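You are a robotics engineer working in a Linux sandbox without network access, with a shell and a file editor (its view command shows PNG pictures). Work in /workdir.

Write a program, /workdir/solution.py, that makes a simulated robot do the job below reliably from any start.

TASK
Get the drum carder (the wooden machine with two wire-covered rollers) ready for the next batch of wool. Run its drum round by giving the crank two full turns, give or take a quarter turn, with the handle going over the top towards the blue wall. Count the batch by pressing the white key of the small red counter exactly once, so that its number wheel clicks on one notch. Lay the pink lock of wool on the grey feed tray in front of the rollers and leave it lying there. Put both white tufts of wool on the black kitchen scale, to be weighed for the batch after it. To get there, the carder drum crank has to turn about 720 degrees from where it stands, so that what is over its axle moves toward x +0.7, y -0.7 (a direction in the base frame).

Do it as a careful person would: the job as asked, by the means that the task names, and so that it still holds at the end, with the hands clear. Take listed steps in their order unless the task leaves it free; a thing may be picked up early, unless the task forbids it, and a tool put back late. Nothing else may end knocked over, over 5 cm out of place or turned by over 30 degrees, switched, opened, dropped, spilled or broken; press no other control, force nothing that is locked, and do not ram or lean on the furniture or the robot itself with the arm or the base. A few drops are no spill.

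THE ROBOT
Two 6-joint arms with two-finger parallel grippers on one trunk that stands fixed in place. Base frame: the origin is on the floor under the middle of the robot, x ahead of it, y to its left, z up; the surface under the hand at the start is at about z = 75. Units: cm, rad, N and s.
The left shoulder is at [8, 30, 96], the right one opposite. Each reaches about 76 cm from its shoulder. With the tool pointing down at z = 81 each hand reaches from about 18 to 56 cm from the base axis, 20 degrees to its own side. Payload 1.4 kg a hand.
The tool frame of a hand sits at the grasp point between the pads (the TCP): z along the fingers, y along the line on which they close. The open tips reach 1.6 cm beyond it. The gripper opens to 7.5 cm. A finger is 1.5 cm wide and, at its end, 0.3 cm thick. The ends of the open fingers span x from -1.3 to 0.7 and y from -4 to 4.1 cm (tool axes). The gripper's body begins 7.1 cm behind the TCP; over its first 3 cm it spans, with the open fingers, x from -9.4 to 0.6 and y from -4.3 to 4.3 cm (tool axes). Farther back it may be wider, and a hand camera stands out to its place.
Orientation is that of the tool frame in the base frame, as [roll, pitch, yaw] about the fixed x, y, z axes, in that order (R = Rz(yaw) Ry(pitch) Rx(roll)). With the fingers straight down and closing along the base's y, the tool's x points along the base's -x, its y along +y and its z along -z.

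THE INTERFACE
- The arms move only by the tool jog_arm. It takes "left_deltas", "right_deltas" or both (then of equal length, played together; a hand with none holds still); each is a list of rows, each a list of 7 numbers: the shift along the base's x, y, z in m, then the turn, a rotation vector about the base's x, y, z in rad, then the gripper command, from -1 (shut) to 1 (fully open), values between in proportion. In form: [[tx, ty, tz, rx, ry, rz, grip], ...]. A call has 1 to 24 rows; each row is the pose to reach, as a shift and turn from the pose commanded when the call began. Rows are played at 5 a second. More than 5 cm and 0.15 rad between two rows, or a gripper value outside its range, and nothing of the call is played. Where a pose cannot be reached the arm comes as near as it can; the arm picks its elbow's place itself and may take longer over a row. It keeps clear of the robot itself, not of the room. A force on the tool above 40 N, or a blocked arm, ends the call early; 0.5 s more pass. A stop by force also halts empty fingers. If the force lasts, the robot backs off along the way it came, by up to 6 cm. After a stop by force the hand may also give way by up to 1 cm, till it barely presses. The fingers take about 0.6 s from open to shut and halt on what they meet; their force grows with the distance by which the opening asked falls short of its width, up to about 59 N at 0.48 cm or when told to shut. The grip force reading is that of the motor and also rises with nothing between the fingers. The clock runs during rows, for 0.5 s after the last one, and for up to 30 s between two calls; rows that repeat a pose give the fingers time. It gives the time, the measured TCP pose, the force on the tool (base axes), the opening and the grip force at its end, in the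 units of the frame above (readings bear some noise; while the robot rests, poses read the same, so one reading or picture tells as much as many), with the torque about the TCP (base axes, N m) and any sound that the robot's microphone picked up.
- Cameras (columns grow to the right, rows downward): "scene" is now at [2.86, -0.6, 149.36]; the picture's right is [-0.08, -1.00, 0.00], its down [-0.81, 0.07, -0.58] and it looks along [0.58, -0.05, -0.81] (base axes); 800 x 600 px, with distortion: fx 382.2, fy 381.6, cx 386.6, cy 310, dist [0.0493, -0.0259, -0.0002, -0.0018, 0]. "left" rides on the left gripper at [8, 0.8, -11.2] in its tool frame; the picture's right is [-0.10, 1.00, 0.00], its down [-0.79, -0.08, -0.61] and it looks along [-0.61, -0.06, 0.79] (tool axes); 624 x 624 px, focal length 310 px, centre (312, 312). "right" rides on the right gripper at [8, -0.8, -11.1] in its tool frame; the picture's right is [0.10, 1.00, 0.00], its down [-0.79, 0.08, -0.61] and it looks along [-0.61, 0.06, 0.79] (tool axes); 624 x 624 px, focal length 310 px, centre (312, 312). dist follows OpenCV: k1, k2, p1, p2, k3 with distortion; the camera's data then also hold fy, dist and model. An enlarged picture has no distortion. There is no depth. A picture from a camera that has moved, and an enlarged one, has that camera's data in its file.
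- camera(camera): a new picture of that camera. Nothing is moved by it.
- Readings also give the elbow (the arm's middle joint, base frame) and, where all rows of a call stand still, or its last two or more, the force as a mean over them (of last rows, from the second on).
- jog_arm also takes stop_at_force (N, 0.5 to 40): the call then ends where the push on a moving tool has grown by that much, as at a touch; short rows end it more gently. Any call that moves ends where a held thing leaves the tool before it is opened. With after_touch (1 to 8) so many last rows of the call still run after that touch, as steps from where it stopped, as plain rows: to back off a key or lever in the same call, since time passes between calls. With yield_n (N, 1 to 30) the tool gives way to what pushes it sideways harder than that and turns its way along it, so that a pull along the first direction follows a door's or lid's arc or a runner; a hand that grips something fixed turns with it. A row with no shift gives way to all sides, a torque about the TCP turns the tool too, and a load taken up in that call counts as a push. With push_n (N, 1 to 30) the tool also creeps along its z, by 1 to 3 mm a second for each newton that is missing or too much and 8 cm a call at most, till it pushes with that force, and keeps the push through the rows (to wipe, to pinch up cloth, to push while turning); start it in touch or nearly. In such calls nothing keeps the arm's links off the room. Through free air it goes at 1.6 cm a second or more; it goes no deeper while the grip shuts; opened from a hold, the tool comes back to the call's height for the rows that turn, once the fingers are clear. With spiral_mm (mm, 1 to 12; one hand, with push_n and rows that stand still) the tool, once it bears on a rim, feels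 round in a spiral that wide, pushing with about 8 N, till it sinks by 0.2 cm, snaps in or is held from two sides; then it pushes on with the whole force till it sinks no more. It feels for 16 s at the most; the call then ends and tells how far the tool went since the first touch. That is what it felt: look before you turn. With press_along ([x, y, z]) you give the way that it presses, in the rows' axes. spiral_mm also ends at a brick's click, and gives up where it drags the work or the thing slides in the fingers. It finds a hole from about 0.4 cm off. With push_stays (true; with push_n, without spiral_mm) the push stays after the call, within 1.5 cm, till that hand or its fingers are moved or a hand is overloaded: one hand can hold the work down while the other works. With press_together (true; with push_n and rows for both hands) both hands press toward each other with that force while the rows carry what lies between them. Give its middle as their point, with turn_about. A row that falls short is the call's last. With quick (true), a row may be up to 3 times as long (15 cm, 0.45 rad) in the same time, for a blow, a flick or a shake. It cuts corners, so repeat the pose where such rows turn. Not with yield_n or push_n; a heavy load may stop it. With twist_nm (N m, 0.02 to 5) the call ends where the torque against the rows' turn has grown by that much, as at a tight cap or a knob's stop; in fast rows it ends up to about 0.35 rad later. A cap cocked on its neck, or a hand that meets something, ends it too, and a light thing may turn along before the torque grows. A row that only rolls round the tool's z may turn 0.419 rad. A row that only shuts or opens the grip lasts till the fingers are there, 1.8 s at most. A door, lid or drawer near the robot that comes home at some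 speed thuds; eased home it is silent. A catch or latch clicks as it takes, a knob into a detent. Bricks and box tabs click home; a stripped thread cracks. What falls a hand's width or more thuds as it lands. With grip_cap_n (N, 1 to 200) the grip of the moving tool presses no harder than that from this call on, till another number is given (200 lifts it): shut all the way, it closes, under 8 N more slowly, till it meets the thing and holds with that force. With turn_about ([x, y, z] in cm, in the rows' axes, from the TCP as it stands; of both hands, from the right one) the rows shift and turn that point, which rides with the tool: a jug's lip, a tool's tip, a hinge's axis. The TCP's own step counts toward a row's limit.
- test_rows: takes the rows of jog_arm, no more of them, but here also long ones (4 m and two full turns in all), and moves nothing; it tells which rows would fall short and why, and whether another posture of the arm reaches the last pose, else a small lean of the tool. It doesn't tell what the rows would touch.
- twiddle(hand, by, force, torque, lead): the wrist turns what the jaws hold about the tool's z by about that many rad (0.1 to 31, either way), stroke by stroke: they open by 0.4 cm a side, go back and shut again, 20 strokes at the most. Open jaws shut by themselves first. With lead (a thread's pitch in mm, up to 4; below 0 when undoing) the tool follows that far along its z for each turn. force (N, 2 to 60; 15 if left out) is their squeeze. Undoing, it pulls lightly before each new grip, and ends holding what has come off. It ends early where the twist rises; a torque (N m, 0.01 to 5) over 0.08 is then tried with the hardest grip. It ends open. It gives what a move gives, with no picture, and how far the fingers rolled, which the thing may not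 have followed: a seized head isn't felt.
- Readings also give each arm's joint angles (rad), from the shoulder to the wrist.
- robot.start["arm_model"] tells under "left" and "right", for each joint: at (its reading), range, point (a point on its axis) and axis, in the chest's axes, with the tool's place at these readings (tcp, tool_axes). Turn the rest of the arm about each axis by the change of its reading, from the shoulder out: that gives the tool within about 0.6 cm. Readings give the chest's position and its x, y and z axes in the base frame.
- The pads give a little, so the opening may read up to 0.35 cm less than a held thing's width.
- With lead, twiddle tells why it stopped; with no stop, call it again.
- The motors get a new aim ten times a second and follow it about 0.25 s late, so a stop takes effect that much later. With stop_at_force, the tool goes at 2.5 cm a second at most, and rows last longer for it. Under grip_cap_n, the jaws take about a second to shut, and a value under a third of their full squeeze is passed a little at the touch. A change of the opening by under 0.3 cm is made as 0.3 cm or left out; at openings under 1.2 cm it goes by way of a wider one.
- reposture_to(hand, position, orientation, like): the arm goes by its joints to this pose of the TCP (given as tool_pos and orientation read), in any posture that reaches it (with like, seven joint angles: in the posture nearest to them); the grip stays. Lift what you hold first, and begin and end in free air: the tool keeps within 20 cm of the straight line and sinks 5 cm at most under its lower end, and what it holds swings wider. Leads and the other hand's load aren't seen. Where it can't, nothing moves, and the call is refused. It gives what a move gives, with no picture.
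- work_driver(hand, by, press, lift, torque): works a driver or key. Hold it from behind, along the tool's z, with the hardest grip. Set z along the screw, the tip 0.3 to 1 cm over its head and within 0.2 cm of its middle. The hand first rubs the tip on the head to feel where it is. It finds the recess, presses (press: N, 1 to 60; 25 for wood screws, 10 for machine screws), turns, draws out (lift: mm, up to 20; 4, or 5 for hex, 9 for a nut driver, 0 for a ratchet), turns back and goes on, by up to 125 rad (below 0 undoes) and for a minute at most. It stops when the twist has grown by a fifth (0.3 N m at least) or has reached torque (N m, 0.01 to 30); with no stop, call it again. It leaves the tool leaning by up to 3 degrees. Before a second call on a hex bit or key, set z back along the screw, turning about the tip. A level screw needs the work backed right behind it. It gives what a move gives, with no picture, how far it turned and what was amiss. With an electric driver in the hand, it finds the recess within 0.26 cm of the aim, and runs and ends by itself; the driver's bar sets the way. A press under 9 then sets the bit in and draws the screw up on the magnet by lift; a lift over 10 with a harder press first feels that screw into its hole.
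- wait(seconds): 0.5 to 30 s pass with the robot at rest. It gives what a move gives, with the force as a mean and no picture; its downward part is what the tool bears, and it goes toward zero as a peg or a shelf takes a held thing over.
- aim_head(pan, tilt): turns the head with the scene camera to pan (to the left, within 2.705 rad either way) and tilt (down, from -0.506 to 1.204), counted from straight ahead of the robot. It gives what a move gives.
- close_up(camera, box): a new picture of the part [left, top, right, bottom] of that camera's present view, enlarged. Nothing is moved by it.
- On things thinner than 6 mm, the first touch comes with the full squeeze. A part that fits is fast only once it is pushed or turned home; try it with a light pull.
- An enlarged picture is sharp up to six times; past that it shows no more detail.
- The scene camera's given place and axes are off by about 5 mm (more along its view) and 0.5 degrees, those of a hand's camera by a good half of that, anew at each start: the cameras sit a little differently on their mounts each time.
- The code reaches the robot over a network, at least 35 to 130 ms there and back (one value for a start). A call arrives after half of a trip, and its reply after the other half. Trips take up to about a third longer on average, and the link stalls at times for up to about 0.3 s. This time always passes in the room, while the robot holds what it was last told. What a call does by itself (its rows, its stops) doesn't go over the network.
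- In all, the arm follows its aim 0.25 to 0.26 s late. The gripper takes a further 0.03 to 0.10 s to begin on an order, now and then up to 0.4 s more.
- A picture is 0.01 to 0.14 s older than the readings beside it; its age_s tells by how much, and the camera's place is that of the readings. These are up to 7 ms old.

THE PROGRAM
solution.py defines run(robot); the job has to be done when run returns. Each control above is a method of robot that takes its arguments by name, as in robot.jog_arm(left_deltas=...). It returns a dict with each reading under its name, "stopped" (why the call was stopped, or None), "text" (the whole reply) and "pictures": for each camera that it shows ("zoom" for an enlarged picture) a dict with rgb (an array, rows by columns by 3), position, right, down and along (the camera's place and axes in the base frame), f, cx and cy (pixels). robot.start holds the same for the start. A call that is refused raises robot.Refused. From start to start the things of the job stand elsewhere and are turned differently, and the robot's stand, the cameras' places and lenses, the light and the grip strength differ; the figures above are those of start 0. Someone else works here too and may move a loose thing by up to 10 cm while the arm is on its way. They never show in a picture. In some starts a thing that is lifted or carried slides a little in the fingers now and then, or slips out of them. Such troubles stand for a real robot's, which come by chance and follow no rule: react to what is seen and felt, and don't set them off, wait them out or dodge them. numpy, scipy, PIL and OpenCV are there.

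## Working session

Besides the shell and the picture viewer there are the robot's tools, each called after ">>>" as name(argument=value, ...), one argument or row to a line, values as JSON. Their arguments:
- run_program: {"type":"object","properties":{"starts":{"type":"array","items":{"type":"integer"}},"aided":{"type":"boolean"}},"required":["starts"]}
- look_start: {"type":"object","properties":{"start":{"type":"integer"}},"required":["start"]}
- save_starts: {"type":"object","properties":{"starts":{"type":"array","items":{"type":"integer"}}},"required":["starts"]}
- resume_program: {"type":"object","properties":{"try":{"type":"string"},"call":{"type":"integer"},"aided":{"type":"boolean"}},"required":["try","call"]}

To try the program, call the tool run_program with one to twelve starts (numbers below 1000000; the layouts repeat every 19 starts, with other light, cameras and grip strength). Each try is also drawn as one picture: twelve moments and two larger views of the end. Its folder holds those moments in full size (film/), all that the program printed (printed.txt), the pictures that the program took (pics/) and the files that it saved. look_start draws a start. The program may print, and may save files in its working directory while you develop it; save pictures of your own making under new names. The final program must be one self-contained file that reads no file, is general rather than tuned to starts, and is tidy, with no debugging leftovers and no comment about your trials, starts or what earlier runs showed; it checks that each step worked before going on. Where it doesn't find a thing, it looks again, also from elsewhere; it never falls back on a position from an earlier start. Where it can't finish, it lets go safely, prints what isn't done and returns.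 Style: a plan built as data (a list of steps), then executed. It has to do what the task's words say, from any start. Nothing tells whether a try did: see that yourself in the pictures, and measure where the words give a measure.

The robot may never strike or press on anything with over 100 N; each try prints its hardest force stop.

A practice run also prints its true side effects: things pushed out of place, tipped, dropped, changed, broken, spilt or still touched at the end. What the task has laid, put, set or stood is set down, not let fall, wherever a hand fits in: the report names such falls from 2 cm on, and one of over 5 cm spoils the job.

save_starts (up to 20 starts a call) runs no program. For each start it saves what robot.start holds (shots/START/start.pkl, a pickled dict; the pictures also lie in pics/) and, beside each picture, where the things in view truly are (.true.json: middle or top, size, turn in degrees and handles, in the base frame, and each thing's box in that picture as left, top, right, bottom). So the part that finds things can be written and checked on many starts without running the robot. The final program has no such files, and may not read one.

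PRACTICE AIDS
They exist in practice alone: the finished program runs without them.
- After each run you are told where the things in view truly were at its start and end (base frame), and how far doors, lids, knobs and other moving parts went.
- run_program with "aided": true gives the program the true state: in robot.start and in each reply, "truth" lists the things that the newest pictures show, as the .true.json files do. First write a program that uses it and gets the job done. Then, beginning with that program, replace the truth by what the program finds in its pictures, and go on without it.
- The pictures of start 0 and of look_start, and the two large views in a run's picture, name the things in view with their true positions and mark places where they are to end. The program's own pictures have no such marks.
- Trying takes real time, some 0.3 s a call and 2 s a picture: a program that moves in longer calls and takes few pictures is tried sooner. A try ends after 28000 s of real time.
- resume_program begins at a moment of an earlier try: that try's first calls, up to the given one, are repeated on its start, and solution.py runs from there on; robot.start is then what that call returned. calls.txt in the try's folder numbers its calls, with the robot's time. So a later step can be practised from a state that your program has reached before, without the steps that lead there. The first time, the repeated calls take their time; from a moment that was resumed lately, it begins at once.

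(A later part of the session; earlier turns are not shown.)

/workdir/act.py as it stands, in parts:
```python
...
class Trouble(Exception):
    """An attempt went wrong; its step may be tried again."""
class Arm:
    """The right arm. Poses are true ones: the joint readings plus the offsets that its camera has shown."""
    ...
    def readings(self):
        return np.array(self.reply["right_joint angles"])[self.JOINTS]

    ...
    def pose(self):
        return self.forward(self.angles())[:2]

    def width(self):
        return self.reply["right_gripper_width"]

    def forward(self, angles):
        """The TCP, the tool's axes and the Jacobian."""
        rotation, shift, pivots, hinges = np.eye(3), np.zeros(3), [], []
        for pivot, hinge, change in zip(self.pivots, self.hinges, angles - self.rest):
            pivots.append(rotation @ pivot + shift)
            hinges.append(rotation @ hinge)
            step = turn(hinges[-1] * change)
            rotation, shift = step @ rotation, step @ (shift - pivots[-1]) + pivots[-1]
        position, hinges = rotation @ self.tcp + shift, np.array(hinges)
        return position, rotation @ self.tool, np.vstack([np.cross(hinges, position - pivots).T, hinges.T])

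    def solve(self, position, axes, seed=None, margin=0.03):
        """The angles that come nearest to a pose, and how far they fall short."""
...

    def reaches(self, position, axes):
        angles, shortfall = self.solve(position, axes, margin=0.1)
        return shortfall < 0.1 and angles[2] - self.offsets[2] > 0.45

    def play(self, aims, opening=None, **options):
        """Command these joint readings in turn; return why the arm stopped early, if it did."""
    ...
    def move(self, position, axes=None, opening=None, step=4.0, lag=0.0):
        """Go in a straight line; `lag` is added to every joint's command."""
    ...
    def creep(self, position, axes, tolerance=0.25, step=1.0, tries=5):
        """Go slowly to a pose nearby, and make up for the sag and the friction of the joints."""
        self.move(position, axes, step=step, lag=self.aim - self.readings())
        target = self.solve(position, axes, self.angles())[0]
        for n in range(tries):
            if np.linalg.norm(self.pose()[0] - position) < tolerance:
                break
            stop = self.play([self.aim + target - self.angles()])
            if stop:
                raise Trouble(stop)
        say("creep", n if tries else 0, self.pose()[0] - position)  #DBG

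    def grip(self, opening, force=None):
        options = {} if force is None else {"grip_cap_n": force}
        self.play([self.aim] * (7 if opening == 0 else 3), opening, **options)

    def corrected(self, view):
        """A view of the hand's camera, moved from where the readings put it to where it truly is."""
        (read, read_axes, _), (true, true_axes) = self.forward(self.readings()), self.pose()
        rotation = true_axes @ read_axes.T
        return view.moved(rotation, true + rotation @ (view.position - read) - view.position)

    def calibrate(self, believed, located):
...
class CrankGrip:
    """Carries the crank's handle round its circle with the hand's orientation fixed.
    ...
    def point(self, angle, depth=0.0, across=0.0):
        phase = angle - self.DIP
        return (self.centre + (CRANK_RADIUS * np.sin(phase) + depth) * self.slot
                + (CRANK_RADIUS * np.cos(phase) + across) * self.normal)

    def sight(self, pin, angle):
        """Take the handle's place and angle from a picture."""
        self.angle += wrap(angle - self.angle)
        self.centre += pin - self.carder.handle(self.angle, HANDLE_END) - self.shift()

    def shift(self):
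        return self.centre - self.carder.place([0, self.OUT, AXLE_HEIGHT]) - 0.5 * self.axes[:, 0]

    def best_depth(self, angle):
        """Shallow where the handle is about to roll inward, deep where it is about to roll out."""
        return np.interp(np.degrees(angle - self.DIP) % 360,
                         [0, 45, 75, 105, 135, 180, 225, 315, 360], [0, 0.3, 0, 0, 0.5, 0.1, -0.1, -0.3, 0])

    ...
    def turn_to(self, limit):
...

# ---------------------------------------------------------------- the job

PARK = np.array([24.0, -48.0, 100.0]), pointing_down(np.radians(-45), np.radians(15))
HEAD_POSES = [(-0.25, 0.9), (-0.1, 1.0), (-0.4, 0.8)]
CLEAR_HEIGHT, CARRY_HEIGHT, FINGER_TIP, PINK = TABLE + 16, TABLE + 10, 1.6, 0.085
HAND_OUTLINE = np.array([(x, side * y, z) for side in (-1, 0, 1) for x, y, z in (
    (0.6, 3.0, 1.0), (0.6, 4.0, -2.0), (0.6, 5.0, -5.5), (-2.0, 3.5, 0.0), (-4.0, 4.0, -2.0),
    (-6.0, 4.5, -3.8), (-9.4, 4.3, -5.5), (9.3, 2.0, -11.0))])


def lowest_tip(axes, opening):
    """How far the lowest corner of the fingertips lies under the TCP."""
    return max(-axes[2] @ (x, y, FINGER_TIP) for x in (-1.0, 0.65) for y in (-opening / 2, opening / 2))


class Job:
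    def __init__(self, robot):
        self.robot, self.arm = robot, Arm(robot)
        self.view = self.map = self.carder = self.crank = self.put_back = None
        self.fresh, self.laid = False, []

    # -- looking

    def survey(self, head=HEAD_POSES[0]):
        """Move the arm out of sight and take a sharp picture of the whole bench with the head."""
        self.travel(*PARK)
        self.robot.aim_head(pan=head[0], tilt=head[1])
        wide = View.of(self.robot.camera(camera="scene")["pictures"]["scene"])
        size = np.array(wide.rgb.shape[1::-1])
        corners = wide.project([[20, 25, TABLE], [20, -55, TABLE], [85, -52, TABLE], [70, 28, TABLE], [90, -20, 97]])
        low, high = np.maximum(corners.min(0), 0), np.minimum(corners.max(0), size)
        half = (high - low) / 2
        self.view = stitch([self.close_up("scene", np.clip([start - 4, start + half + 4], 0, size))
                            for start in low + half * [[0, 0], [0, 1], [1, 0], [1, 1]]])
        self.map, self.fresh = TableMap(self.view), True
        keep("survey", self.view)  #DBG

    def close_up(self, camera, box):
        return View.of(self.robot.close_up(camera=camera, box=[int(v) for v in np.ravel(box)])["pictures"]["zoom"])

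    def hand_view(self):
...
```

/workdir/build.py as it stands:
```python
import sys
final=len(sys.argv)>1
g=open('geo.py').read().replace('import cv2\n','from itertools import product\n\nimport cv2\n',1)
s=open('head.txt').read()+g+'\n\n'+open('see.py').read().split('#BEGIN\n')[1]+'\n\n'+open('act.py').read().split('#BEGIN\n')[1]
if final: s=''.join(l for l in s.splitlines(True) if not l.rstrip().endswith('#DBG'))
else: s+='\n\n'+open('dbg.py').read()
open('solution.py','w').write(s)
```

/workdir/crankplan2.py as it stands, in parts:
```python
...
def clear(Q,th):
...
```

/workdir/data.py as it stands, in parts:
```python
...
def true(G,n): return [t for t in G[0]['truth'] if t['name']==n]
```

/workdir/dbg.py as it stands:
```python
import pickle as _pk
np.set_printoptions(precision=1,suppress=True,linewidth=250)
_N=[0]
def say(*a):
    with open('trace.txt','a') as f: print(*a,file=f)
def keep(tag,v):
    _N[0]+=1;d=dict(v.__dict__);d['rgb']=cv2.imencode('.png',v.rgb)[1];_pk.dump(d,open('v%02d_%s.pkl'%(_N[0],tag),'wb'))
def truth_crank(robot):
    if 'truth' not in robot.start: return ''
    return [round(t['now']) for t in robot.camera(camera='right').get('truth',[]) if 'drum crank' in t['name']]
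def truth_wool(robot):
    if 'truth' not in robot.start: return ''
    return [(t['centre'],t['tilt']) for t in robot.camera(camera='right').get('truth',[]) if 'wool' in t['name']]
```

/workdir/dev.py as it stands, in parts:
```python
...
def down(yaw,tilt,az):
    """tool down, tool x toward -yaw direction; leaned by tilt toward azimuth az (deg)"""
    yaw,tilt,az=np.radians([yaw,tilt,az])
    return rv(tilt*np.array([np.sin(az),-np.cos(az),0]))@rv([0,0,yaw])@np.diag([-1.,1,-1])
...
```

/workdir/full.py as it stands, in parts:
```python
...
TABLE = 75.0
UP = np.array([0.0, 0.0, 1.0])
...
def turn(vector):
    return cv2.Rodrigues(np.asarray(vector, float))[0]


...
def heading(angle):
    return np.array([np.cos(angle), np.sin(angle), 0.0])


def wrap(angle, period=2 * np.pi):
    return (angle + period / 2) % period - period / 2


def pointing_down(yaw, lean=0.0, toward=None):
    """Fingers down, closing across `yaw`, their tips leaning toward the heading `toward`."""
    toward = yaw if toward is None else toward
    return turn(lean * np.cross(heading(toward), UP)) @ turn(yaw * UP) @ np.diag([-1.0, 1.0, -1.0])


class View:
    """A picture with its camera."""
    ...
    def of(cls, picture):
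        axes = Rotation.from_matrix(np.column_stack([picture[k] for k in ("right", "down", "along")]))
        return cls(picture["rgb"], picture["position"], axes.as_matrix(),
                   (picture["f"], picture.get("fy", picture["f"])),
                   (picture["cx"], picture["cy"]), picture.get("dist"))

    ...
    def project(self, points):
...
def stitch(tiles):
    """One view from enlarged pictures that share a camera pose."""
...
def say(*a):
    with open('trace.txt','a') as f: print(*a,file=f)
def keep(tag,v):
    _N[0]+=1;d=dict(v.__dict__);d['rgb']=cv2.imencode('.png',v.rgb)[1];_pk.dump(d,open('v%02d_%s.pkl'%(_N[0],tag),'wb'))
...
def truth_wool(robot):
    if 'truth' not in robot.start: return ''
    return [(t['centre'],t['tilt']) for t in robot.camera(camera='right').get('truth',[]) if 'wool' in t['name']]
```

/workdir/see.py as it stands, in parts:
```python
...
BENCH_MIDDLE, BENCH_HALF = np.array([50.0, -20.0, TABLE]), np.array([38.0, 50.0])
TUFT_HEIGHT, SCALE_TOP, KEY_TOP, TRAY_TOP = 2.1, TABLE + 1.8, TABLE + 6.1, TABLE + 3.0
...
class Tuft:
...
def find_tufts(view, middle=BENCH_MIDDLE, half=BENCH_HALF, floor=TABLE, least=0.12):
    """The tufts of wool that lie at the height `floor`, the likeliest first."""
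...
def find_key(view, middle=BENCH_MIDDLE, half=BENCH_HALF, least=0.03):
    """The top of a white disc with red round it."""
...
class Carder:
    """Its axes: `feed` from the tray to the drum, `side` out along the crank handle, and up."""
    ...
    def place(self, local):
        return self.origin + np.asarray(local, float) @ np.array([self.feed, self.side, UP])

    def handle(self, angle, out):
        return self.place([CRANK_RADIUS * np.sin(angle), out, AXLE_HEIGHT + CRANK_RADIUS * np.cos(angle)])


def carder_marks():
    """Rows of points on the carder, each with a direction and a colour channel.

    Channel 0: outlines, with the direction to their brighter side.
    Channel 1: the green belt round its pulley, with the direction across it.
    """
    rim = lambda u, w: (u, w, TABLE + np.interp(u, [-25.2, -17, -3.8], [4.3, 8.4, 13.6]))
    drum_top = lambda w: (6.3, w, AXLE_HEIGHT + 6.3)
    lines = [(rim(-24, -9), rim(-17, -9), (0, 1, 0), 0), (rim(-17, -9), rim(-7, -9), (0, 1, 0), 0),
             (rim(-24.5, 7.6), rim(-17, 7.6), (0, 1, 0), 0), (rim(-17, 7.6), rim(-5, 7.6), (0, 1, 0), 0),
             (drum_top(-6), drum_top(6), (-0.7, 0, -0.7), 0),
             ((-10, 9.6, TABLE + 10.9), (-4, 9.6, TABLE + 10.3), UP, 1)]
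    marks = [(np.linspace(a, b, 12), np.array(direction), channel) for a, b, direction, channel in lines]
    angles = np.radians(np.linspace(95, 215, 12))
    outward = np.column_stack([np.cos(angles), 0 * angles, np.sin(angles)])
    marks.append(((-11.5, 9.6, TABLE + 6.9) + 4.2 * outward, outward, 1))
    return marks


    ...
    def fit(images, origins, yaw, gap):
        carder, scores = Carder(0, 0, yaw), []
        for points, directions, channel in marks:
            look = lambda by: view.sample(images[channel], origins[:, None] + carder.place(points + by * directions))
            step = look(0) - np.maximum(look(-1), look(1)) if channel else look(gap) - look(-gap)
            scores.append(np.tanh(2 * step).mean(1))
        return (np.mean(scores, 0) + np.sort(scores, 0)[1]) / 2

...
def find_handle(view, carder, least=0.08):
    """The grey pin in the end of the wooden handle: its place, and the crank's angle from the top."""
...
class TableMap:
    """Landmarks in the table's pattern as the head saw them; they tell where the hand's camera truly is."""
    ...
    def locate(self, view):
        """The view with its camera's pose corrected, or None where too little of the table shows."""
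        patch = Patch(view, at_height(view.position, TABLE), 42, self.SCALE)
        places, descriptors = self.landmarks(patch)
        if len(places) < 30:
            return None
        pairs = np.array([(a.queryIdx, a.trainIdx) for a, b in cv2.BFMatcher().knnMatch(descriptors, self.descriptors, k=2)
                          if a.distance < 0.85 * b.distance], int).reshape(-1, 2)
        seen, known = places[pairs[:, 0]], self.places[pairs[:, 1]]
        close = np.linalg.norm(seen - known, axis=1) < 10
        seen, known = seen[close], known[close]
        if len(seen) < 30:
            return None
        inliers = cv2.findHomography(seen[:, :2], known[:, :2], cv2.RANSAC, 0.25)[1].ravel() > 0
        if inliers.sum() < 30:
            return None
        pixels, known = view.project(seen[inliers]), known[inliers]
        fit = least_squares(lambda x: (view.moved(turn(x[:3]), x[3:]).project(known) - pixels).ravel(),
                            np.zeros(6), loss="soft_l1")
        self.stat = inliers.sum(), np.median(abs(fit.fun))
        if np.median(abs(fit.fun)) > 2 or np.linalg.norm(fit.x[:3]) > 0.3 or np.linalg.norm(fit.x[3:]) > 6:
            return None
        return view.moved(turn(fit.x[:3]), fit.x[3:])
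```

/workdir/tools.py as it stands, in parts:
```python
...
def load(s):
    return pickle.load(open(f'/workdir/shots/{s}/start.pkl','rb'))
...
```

View /workdir/o.png

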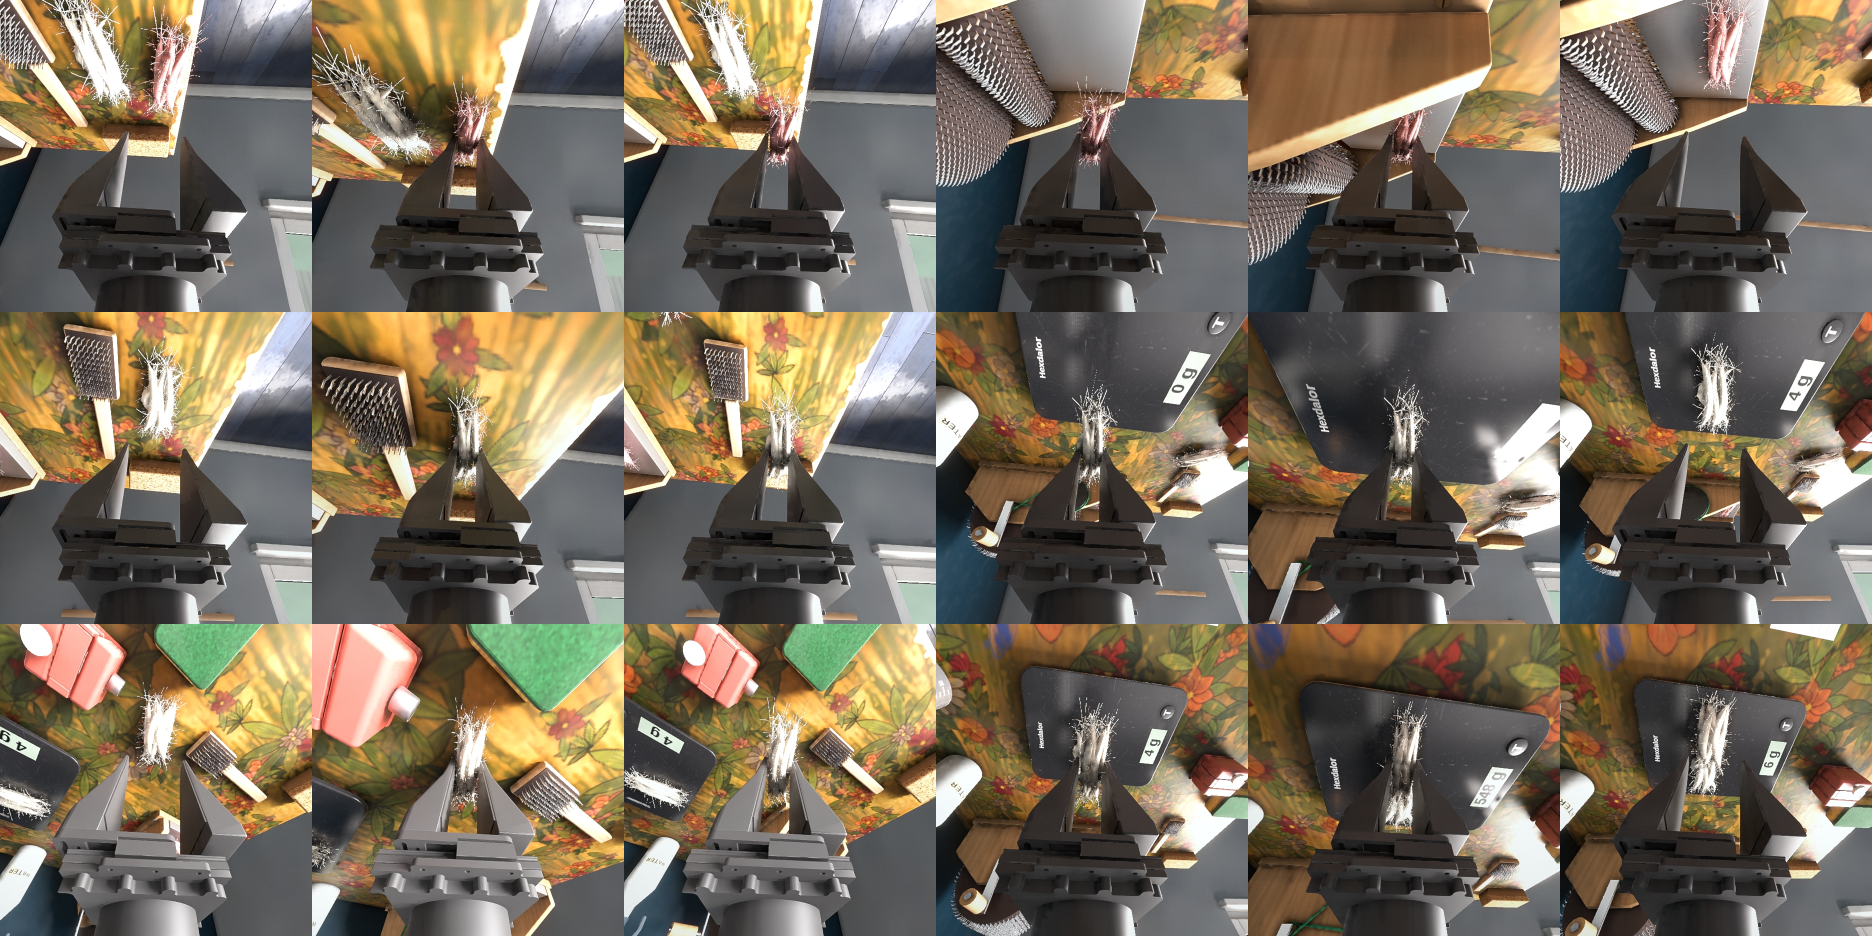

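```bash
cd /workdir && python - <<'E'
import re
s=open('see.py').read()
s=s.replace('''        self.stat = inliers.sum(), np.median(abs(fit.fun))
''','''        self.stat = inliers.sum(), np.median(abs(fit.fun))  #DBG
''')
s=s.replace('''    def handle(self, angle, out):
''','''    def local(self, points):
        return np.moveaxis((points - self.origin) @ np.array([self.feed, self.side, UP]).T, -1, 0)

    @staticmethod
    def rim(along):
        """The height of the side boards."""
        return TABLE + np.interp(along, [-25.2, -17, -3.8], [4.3, 8.4, 13.6])

    def gap(self, points):
        """How far points stay from the side boards and the rollers."""
        along, out, height = self.local(points)
        boards = np.maximum(-25.4 - along, abs(abs(out) - 8.6) - 1.1)
        rollers = np.maximum(-15.0 - along, abs(out) - 9.0)
        return np.maximum(np.minimum(boards, rollers), height - self.rim(along))

    def handle(self, angle, out):
''')
s=s.replace('''    rim = lambda u, w: (u, w, TABLE + np.interp(u, [-25.2, -17, -3.8], [4.3, 8.4, 13.6]))
''','''    rim = lambda u, w: (u, w, Carder.rim(u))
''')
open('see.py','w').write(s)

a=open('act.py').read()
a=a.replace('''    def reaches(self, position, axes):
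        angles, shortfall = self.solve(position, axes, margin=0.1)
        return shortfall < 0.1 and angles[2] - self.offsets[2] > 0.45
''','''    def reaches(self, position, axes):
        """With the elbow well bent: near full stretch neither the pose nor the force reads true."""
        angles, shortfall = self.solve(position, axes, margin=0.1)
        return shortfall < 0.1 and angles[2] - self.offsets[2] > 1.0
''')
a=a.replace('''        for n in range(tries):
            if np.linalg.norm''','''        for _ in range(tries):
            if np.linalg.norm''').replace('say("creep", n if tries else 0, self.pose()[0] - position)','say("creep", self.pose()[0] - position, np.degrees(self.readings()[2]).round())')
i=a.index('# ---------------------------------------------------------------- the job')
job='''# ---------------------------------------------------------------- the job

PARK = np.array([24.0, -48.0, 100.0]), pointing_down(np.radians(-45), np.radians(15))
HEAD_POSES = [(-0.25, 0.9), (-0.1, 1.0), (-0.4, 0.8)]
CLEAR_HEIGHT, CARRY_HEIGHT, CLUTTER_TOP = TABLE + 16, TABLE + 10, TABLE + 3.3
FINGER_TIP, PINK = 1.6, 0.085
FINGERS = np.array([(x, side * y, z) for side in (-1, 0, 1) for x, y, z in (
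    (0.6, 2.8, 1.0), (0.6, 4.0, -2.0), (-2.0, 3.5, 0.0), (-4.0, 4.0, -2.0))])
HAND_BODY = np.array([(x, middle + side * y, z) for side in (-1, 0, 1) for x, middle, y, z in (
    (0.6, 0, 5.0, -5.5), (0.6, 0, 4.3, -9.0), (-6.0, 0, 4.5, -3.8), (-9.4, 0, 4.3, -5.5), (9.7, -0.8, 2.3, -9.8))])


def lowest_tip(axes, opening):
    """How far the lowest corner of the fingertips lies under the TCP."""
    return max(-axes[2] @ (x, y, FINGER_TIP) for x in (-1.0, 0.65) for y in (-opening / 2, opening / 2))


def drawn_back(position, axes, height):
    """A hand's place drawn back along its fingers, at 45 degrees at least, up to a height."""
    back = -axes[:2, 2] / max(np.linalg.norm(axes[:2, 2]), -axes[2, 2])
    return position + max(height - position[2], 0) * np.r_[back, 1]


class Job:
    def __init__(self, robot):
        self.robot, self.arm = robot, Arm(robot)
        self.view = self.map = self.carder = self.crank = self.crank_goal = None
        self.key = self.scale = self.put_back = None
        self.fresh, self.counted, self.laid = False, False, []

    # -- looking

    def survey(self, head=HEAD_POSES[0]):
        """Move the arm out of sight and take a sharp picture of the whole bench with the head."""
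        self.travel(*PARK)
        self.robot.aim_head(pan=head[0], tilt=head[1])
        wide = View.of(self.robot.camera(camera="scene")["pictures"]["scene"])
        size = np.array(wide.rgb.shape[1::-1])
        corners = wide.project([[20, 25, TABLE], [20, -55, TABLE], [85, -52, TABLE], [70, 28, TABLE], [90, -20, 97]])
        low, high = np.maximum(corners.min(0), 0), np.minimum(corners.max(0), size)
        half = (high - low) / 2
        self.view = stitch([self.close_up("scene", np.clip([start - 4, start + half + 4], 0, size))
                            for start in low + half * [[0, 0], [0, 1], [1, 0], [1, 1]]])
        self.map, self.fresh = TableMap(self.view), True
        keep("survey", self.view)  #DBG

    def close_up(self, camera, box):
        return View.of(self.robot.close_up(camera=camera, box=[int(v) for v in np.ravel(box)])["pictures"]["zoom"])

    def hand_view(self):
        """A picture from the hand, and whether the table's pattern in it could correct the arm's readings."""
        self.arm.settle()
        view = self.arm.corrected(View.of(self.robot.camera(camera="right")["pictures"]["right"]))
        located = self.map.locate(view)
        keep("hand", located or view)  #DBG
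        if located is None:
            say("NOREG")  #DBG
            return view, False
        self.arm.calibrate(view, located)
        return located, True

    def views(self):
        """The bench from the head, then from the hand high above it, then from the head turned."""
        if not self.fresh:
            self.survey()
        yield self.view
        for y in (5.0, -15.0, -35.0):
            position = np.array([38.0, y, TABLE + 20])
            self.travel(position, pointing_down(self.arm.bearing(position), np.radians(15)), 7.5)
            yield self.hand_view()[0]
        for head in HEAD_POSES[1:]:
            self.survey(head)
            yield self.view

    def find(self, name, finder):
        for view in self.views():
            found = finder(view)
            if found is not None:
                return found
            say("not seen", name)  #DBG
        raise Trouble(f"{name} is not to be seen")

    def travel(self, position, axes, opening=None, height=CLEAR_HEIGHT):
        """Rise clear of the things on the bench, cross over and come down."""
        here, facing = self.arm.pose()
        if np.linalg.norm(position - here) > 3:
            self.fresh = False
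        if here[2] < height - 2:
            self.arm.move(drawn_back(here, facing, height))
        if position[2] < height - 2:
            self.arm.move(drawn_back(position, axes, height), axes, opening)
        self.arm.move(position, axes, opening)

    # -- the crank

    def sight_handle(self, distance):
        crank = self.crank
        self.travel(crank.point(crank.angle) - distance * crank.axes[:, 2], crank.axes, 5.5, height=0)
        view, located = self.hand_view()
        found = find_handle(view, self.carder)
        if found is None or not (located or distance < 10):
            raise Trouble("the crank's handle is not to be seen")
        crank.sight(*found[:2])
        say("handle", np.degrees(found[1]).round(), crank.shift(), round(found[2], 2))  #DBG

    def turn_crank(self, turns):
        arm = self.arm
        if self.crank is None:
            self.carder = self.find("the carder", find_carder)[0]
            self.crank = CrankGrip(arm, self.carder)
        crank = self.crank
        self.sight_handle(14)
        if self.crank_goal is None:
            self.crank_goal = crank.angle + turns * 2 * np.pi
        if self.crank_goal - crank.angle > np.radians(30):
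            try:
                self.sight_handle(8)
                arm.creep(crank.point(crank.angle) - 4 * crank.axes[:, 2], crank.axes, 0.4)
                arm.creep(crank.point(crank.angle, crank.best_depth(crank.angle)), crank.axes)
                crank.lag = arm.aim - arm.readings()
                crank.turn_to(self.crank_goal)
            finally:
                arm.play([arm.readings() + crank.lag] * 3, 5.5)
                arm.move(arm.pose()[0] - 8 * crank.axes[:, 2], step=2, lag=crank.lag)
            self.sight_handle(14)
        if abs(self.crank_goal - crank.angle) > np.radians(45):
            raise Trouble("the crank has not ended where it should")

    # -- the counter

    def press_key(self):
        if self.counted:
            return
        arm = self.arm
        key = self.find("the counter's key", find_key)[0]
        yaw = arm.bearing(key)
        axes = next((axes for axes in (pointing_down(yaw, lean) for lean in np.radians([0, 10, 20, 30]))
                     if arm.reaches(key + 6 * UP, axes)), None)
        if axes is None:
            raise Trouble("the counter's key is out of reach")
        self.travel(key - axes @ (2.0, 0, 9.0), axes, 0)
        for distance in (None, 4.5):
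            if distance:
                arm.creep(key - axes @ (0, 0, distance), axes, 0.2)
            view, located = self.hand_view()
            middle = np.clip(view.project(key), 70, np.array(view.rgb.shape[1::-1]) - 70)
            near = arm.corrected(self.close_up("right", [middle - 70, middle + 70]))
            keep("key", near)  #DBG
            found = find_key(near, key, 3.0)
            say("key", None if found is None else (found[0] - key, round(found[1], 2)))  #DBG
            if found is None or not (located or distance):
                raise Trouble("the counter's key is not where it was")
            key = found[0]
        touch = key + lowest_tip(axes, 0) * UP
        arm.creep(touch + 0.8 * UP, axes, 0.2)
        arm.sounds.clear()
        lag = arm.aim - arm.readings()
        try:
            for depth in np.arange(-0.4, 3.0, 0.3):
                clicked = arm.heard("click")
                arm.move(touch - depth * UP, axes, lag=lag)
                say("press %.1f" % depth, arm.pose()[0] - touch, arm.sounds[-1])  #DBG
                if clicked or touch[2] - arm.pose()[0][2] > 1.3:
                    break
        finally:
            self.counted = arm.heard("click")
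            arm.move(touch + 6 * UP, axes, step=1.5)
        if not self.counted:
            raise Trouble("the counter did not click")

    # -- the wool

    def tufts(self, view):
        """The tufts in a view, each at the height of what it lies on."""
        found = []
        for floor, lies_there, middle, half in (
                (TRAY_TOP, self.on_tray, self.carder.place([-20, 0, 0]), 14),
                (SCALE_TOP, self.on_scale, self.scale[0], 18),
                (TABLE, lambda point: not self.on_tray(point) and not self.on_scale(point), BENCH_MIDDLE, BENCH_HALF)):
            found += [tuft for tuft in find_tufts(view, middle, half, floor) if lies_there(tuft.middle)
                      and all(np.linalg.norm((tuft.middle - other.middle)[:2]) > 2.8 for other in found)]
        say("tufts", *["%s %d p%.2f s%.2f" % (t.middle.round(1), np.degrees(t.yaw), t.pinkness, t.score) for t in found])  #DBG
        return found

    def on_tray(self, point):
        along, out, _ = self.carder.local(point)
        return -25.4 < along < -13 and abs(out) < 7.6

    def on_scale(self, point):
        pan, yaw = self.scale[:2]
        return abs((point - pan) @ heading(yaw) + 1.9) < 11 and abs((point - pan) @ heading(yaw + np.pi / 2)) < 8.5

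    def is_laid(self, tuft):
        return any(np.linalg.norm(tuft.middle - spot) < 2.5 for spot in self.laid)

    def crowding(self, position, axes):
        """By how much the hand comes nearer than it should to the counter, the carder or low things."""
        fingers, body = position + FINGERS @ axes.T, position + HAND_BODY @ axes.T
        points = np.vstack([fingers, body])
        counter = np.maximum(np.linalg.norm((points - self.key)[:, :2], axis=1) - 5.0, points[:, 2] - KEY_TOP)
        return sum(max(1.5 - gap.min(), 0) for gap in (counter, self.carder.gap(points), body[:, 2] - CLUTTER_TOP))

    def choose_grasp(self, tuft, wanted_lean):
        """The hand pose across a tuft that leans most nearly as wanted."""
        options, bearing = [], self.arm.bearing(tuft.middle)
        for yaw, lean, aside in product((tuft.yaw, tuft.yaw + np.pi), np.radians(np.arange(-10, 51, 5)),
                                        np.radians([0, -8, 8, -16, 16])):
            axes = turn(aside * heading(yaw)) @ pointing_down(yaw, lean)
            position = tuft.middle - 0.8 * axes[:, 2]
            position[2] = tuft.middle[2] - TUFT_HEIGHT / 2 + 0.35 + lowest_tip(axes, 5)
            options.append((abs(lean - wanted_lean) + 2 * abs(aside) + 0.2 * abs(wrap(yaw - bearing)), position, axes))
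        return self.best_pose(options, "the wool")

    def choose_release(self, tuft, grasp, spot, yaw):
        """The hand pose that lays a tuft on a spot, as level and as nearly along `yaw` as can be."""
        options, (position, axes) = [], grasp
        outward = np.cross(heading(self.arm.bearing(spot)), UP)
        for flip, skew, tilt in product((0, np.pi), np.radians([0, -10, 10, -20, 20, -30, 30]),
                                        np.radians(np.arange(0, 46, 3))):
            change = turn(tilt * outward) @ turn((yaw + flip + skew - tuft.yaw) * UP)
            at = spot + change @ (position - tuft.middle) + (2.5 * abs(change @ heading(tuft.yaw))[2] - 0.2) * UP
            options.append((tilt + 0.5 * abs(skew), at, change @ axes))
        return self.best_pose(options, "the place for the wool")

    def best_pose(self, options, name):
        for _, position, axes in sorted(options, key=lambda option: option[0] + 0.3 * self.crowding(*option[1:])):
            if self.arm.reaches(position, axes) and self.arm.reaches(position + 3 * UP, axes):
                say("pose", name, position, axes[:, 2], "crowd %.1f" % self.crowding(position, axes))  #DBG
                return position, axes
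        raise Trouble(f"{name} is out of reach")

    def tuft_near(self, view, tuft, least):
        near = [other for other in find_tufts(view, tuft.middle, 13, tuft.middle[2] - TUFT_HEIGHT / 2, least)
                if np.linalg.norm(other.middle - tuft.middle) < 2.0]
        say("near", *["%s %d s%.2f" % ((t.middle - tuft.middle).round(1), np.degrees(wrap(t.yaw - tuft.yaw, np.pi)), t.score) for t in near])  #DBG
        return near[0] if near else None

    def pick(self, tuft, lean):
        """Take a tuft up, after a look from afar and one from just above it."""
        arm = self.arm
        position, axes = self.choose_grasp(tuft, lean)
        self.travel(position - axes @ (2.5, 0, 10.0), axes, 5.0)
        view, located = self.hand_view()
        tuft = self.tuft_near(view, tuft, 0.08)
        if tuft is None or not located:
            raise Trouble("the wool is not where it was")
        position, axes = self.choose_grasp(tuft, lean)
        arm.move(position + 4.5 * UP, axes)
        arm.creep(position + 3 * UP, axes, 0.3)
        self.tuft_near(self.hand_view()[0], tuft, 0.0)
        arm.creep(position, axes, 0.3, tries=2)
        arm.grip(0, 12)
        self.put_back = arm.pose()
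        say("shut", arm.width(), self.put_back[0] - position, truth_wool(self.robot))  #DBG
        self.check_held()
        arm.move(position + 3 * UP, axes, step=1.5)
        arm.move(drawn_back(position + 3 * UP, axes, CARRY_HEIGHT), axes, step=2)
        self.check_held()
        return tuft, self.put_back

    def set_down(self, tuft, grasp, spot, yaw):
        arm = self.arm
        position, axes = self.choose_release(tuft, grasp, spot, yaw)
        self.travel(drawn_back(position + 3 * UP, axes, CARRY_HEIGHT + 1), axes, height=CARRY_HEIGHT)
        self.check_held()
        self.hand_view()
        arm.creep(position + 2.5 * UP, axes, 0.4)
        self.check_held()
        arm.creep(position, axes, 0.4, tries=2)
        say("down", arm.width(), arm.reply["right_contact_force"], truth_wool(self.robot))  #DBG
        arm.grip(4.6)
        self.put_back = None
        self.laid.append(spot)
        arm.move(arm.pose()[0] + 3 * UP, step=1.5, lag=arm.aim - arm.readings())

    def check_held(self):
        if self.arm.width() < 0.8:
            raise Trouble("there is no wool in the fingers")

    def take_stock(self):
        self.key = self.find("the counter's key", find_key)[0]
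        self.scale = self.find("the scale", find_scale)

    def pink_lock(self):
        self.take_stock()
        return self.find("the pink lock", lambda view: max(
            (tuft for tuft in self.tufts(view) if tuft.pinkness > PINK), key=lambda tuft: tuft.score, default=None))

    def lay_pink_lock(self):
        lock = self.pink_lock()
        if not self.is_laid(lock):
            spot = self.carder.place([-21.8, 0.7, TRAY_TOP + TUFT_HEIGHT / 2])
            self.set_down(*self.pick(lock, np.radians(30)), spot, self.carder.yaw + np.pi / 2)
            if not self.is_laid(self.pink_lock()):
                raise Trouble("the pink lock does not lie on the tray")

    def white_tufts(self):
        """Those that have been laid on the scale, and the others."""
        def both(view):
            white = sorted((tuft for tuft in self.tufts(view) if tuft.pinkness <= PINK), key=lambda t: -t.score)
            return white[:2] if len(white) >= 2 else None

        self.take_stock()
        white = self.find("one of the white tufts", both)
        done = [tuft for tuft in white if self.is_laid(tuft) and self.on_scale(tuft.middle)]
        return done, [tuft for tuft in white if tuft not in done]

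    def weigh_white_tufts(self, count):
        done, waiting = self.white_tufts()
        if len(done) < count:
            pan, yaw = self.scale[:2]
            tuft = min(waiting, key=lambda tuft: np.linalg.norm(tuft.middle - pan))
            other = next(other for other in done + waiting if other is not tuft)
            spot = max((pan + along * heading(yaw) + TUFT_HEIGHT / 2 * UP for along in (-2.9, 2.9)),
                       key=lambda spot: np.linalg.norm(spot - other.middle))
            self.set_down(*self.pick(tuft, np.radians(5)), spot, yaw + np.pi / 2)
            if len(self.white_tufts()[0]) < count:
                raise Trouble("the white tuft does not lie on the scale")

    def let_go(self):
        """After a mishap: set down whatever is still held, and open the hand."""
        arm, place, self.put_back = self.arm, self.put_back, None
        if place is not None:
            if arm.width() > 0.8:
                self.travel(*place, height=CARRY_HEIGHT)
            arm.grip(5.0)


PLAN = [
    ("turn the crank two full turns", Job.turn_crank, {"turns": 2}),
    ("press the counter's key once", Job.press_key, {}),
    ("lay the pink lock on the feed tray", Job.lay_pink_lock, {}),
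    ("put the first white tuft on the scale", Job.weigh_white_tufts, {"count": 1}),
    ("put the second white tuft on the scale", Job.weigh_white_tufts, {"count": 2}),
]
ATTEMPTS = 6


def run(robot):
    job = Job(robot)
    for index, (name, action, arguments) in enumerate(PLAN):
        for _ in range(ATTEMPTS):
            try:
                action(job, **arguments)
                break
            except (Trouble, robot.Refused) as trouble:
                print(f"{name}: {trouble}")
                say("TROUBLE", name, trouble, truth_wool(robot))  #DBG
                job.let_go()
        else:
            print("Not done: " + "; ".join(step[0] for step in PLAN[index:]))
            return
    print("All steps are done.")
'''
a=a[:i]+job
a=a.replace('''    def forward(self, angles):''','''    def heard(self, sound):
        return any(sound in heard for heard in self.sounds)

    def settle(self):
        self.reply = self.robot.wait(seconds=0.7)

    def forward(self, angles):''')
open('act.py','w').write(a)
E
python build.py && cat > e5.py <<'E'
import pickle,numpy as np
import solution as S
S.say=print
class R: start=pickle.load(open('shots/4/start.pkl','rb'))
J=S.Job(R);J.carder=S.Carder(79.5,-20.2,np.radians(-45));J.key=np.array([29.8,-15.4,81.1]);J.arm.offsets=np.radians([0,4,-3,7,1,-6.])
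el=lambda p,A:np.degrees(J.arm.solve(p,A)[0]-J.arm.offsets).round()
spot=J.carder.place([-21.8,.7,79.05])
for m,y in(([36,11,76.05],45),([37,12,76.05],20),([35,10,76.05],70),([44,14,76.05],45),(spot,45),(spot+[2,2,0],20),(spot+[-2,-3,0],80)):
    t=S.Tuft(np.array(m,float),np.radians(y),0,1);g=J.choose_grasp(t,np.radians(30));print('  ',el(*g),el(g[0]-g[1]@(2.5,0,10),g[1]))
    r=J.choose_release(t,g,spot,np.radians(45));print('  ',np.degrees(np.arccos(-r[1][2,2])).round(),el(*r),el(S.drawn_back(r[0]+3*S.UP,r[1],86),r[1]),el(S.drawn_back(r[0]+3*S.UP,r[1],91),r[1]), J.carder.local(r[0]+r[1]@(8,-.8,-11)))
c=S.CrankGrip(J.arm,J.carder)
print([el(c.point(a),c.axes)[2] for a in np.radians(range(0,360,30))])
E
python e5.py
```

```text
pose the wool [35.7 10.7 77.1] [ 0.4  0.4 -0.9] crowd 0.0
   [55. 43. 93.  6. 94. 14.] [55. 27. 95. 20. 94. 15.]
pose the place for the wool [63.1 -5.7 80.3] [ 0.5  0.4 -0.7] crowd 0.0
   44.0 [ 21.  56.  66.   7.  77. -15.] [ 20.  45.  73.  11.  76. -15.] [ 19.  31.  86.  13.  75. -17.] [-21.5  14.7  82.8]
pose the wool [36.6 11.9 77.1] [ 0.5  0.2 -0.9] crowd 0.0
   [ 57.  48.  83.  16. 106.  39.] [ 59.  35.  83.  31. 107.  41.]
pose the place for the wool [63.1 -5.7 80.3] [ 0.5  0.4 -0.7] crowd 0.0
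   44.0 [ 21.  56.  66.   7.  77. -15.] [ 20.  45.  73.  11.  76. -15.] [ 19.  31.  86.  13.  75. -17.] [-21.5  14.7  82.8]
pose the wool [34.9  9.6 77.1] [ 0.2  0.5 -0.9] crowd 0.0
   [52. 41. 97.  5. 80. -9.] [ 51.  25.  98.  20.  80. -10.]
pose the place for the wool [63.1 -5.7 80.3] [ 0.5  0.4 -0.7] crowd 0.0
   44.0 [ 21.  56.  66.   7.  77. -15.] [ 20.  45.  73.  11.  76. -15.] [ 19.  31.  86.  13.  75. -17.] [-21.5  14.7  82.8]
pose the wool [43.7 13.7 77.1] [ 0.4  0.4 -0.9] crowd 0.0
   [50. 59. 62. 21. 91. 10.] [50. 44. 66. 31. 91. 10.]
pose the place for the wool [63.1 -5.7 80.3] [ 0.5  0.4 -0.7] crowd 0.0
   44.0 [ 21.  56.  66.   7.  77. -15.] [ 20.  45.  73.  11.  76. -15.] [ 19.  31.  86.  13.  75. -17.] [-21.5  14.7  82.8]
pose the wool [63.2 -5.7 79.9] [ 0.5  0.5 -0.7] crowd 0.0
   [ 20.  58.  63.   9.  71. -13.] [ 17.  39.  77.  14.  70. -15.]
pose the place for the wool [63.2 -5.7 79.7] [ 0.5  0.5 -0.7] crowd 0.0
   45.0 [ 20.  58.  63.   8.  71. -13.] [ 18.  46.  73.  12.  70. -14.] [ 15.  32.  84.  15.  68. -16.] [-21.   14.7  81.9]
pose the wool [65.  -3.5 79.9] [ 0.7  0.3 -0.6] crowd 1.1
   [25. 59. 64. -2. 93.  9.] [26. 37. 86. -1. 93. 10.]
pose the place for the wool [63.2 -5.7 79.7] [ 0.5  0.5 -0.6] crowd 1.3
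   50.0 [ 19.  56.  72.  -3.  69. -11.] [ 17.  43.  81.   2.  68. -13.] [ 14.  29.  92.   5.  66. -15.] [-21.   14.9  80.6]
pose the wool [61.3 -8.7 80.7] [ 0.3  0.5 -0.8] crowd 0.9
   [ 18.  55.  65.  22.  65. -54.] [ 16.  38.  73.  31.  64. -57.]
pose the place for the wool [63.1 -5.5 80.6] [ 0.6  0.3 -0.8] crowd 0.0
   41.0 [ 25.  57.  62.  11.  90. -19.] [ 25.  47.  69.  15.  90. -19.] [ 26.  34.  81.  16.  90. -19.] [-22.5  14.3  84.4]
[np.float64(101.0), np.float64(94.0), np.float64(88.0), np.float64(85.0), np.float64(85.0), np.float64(90.0), np.float64(97.0), np.float64(104.0), np.float64(110.0), np.float64(113.0), np.float64(113.0), np.float64(108.0)]
```

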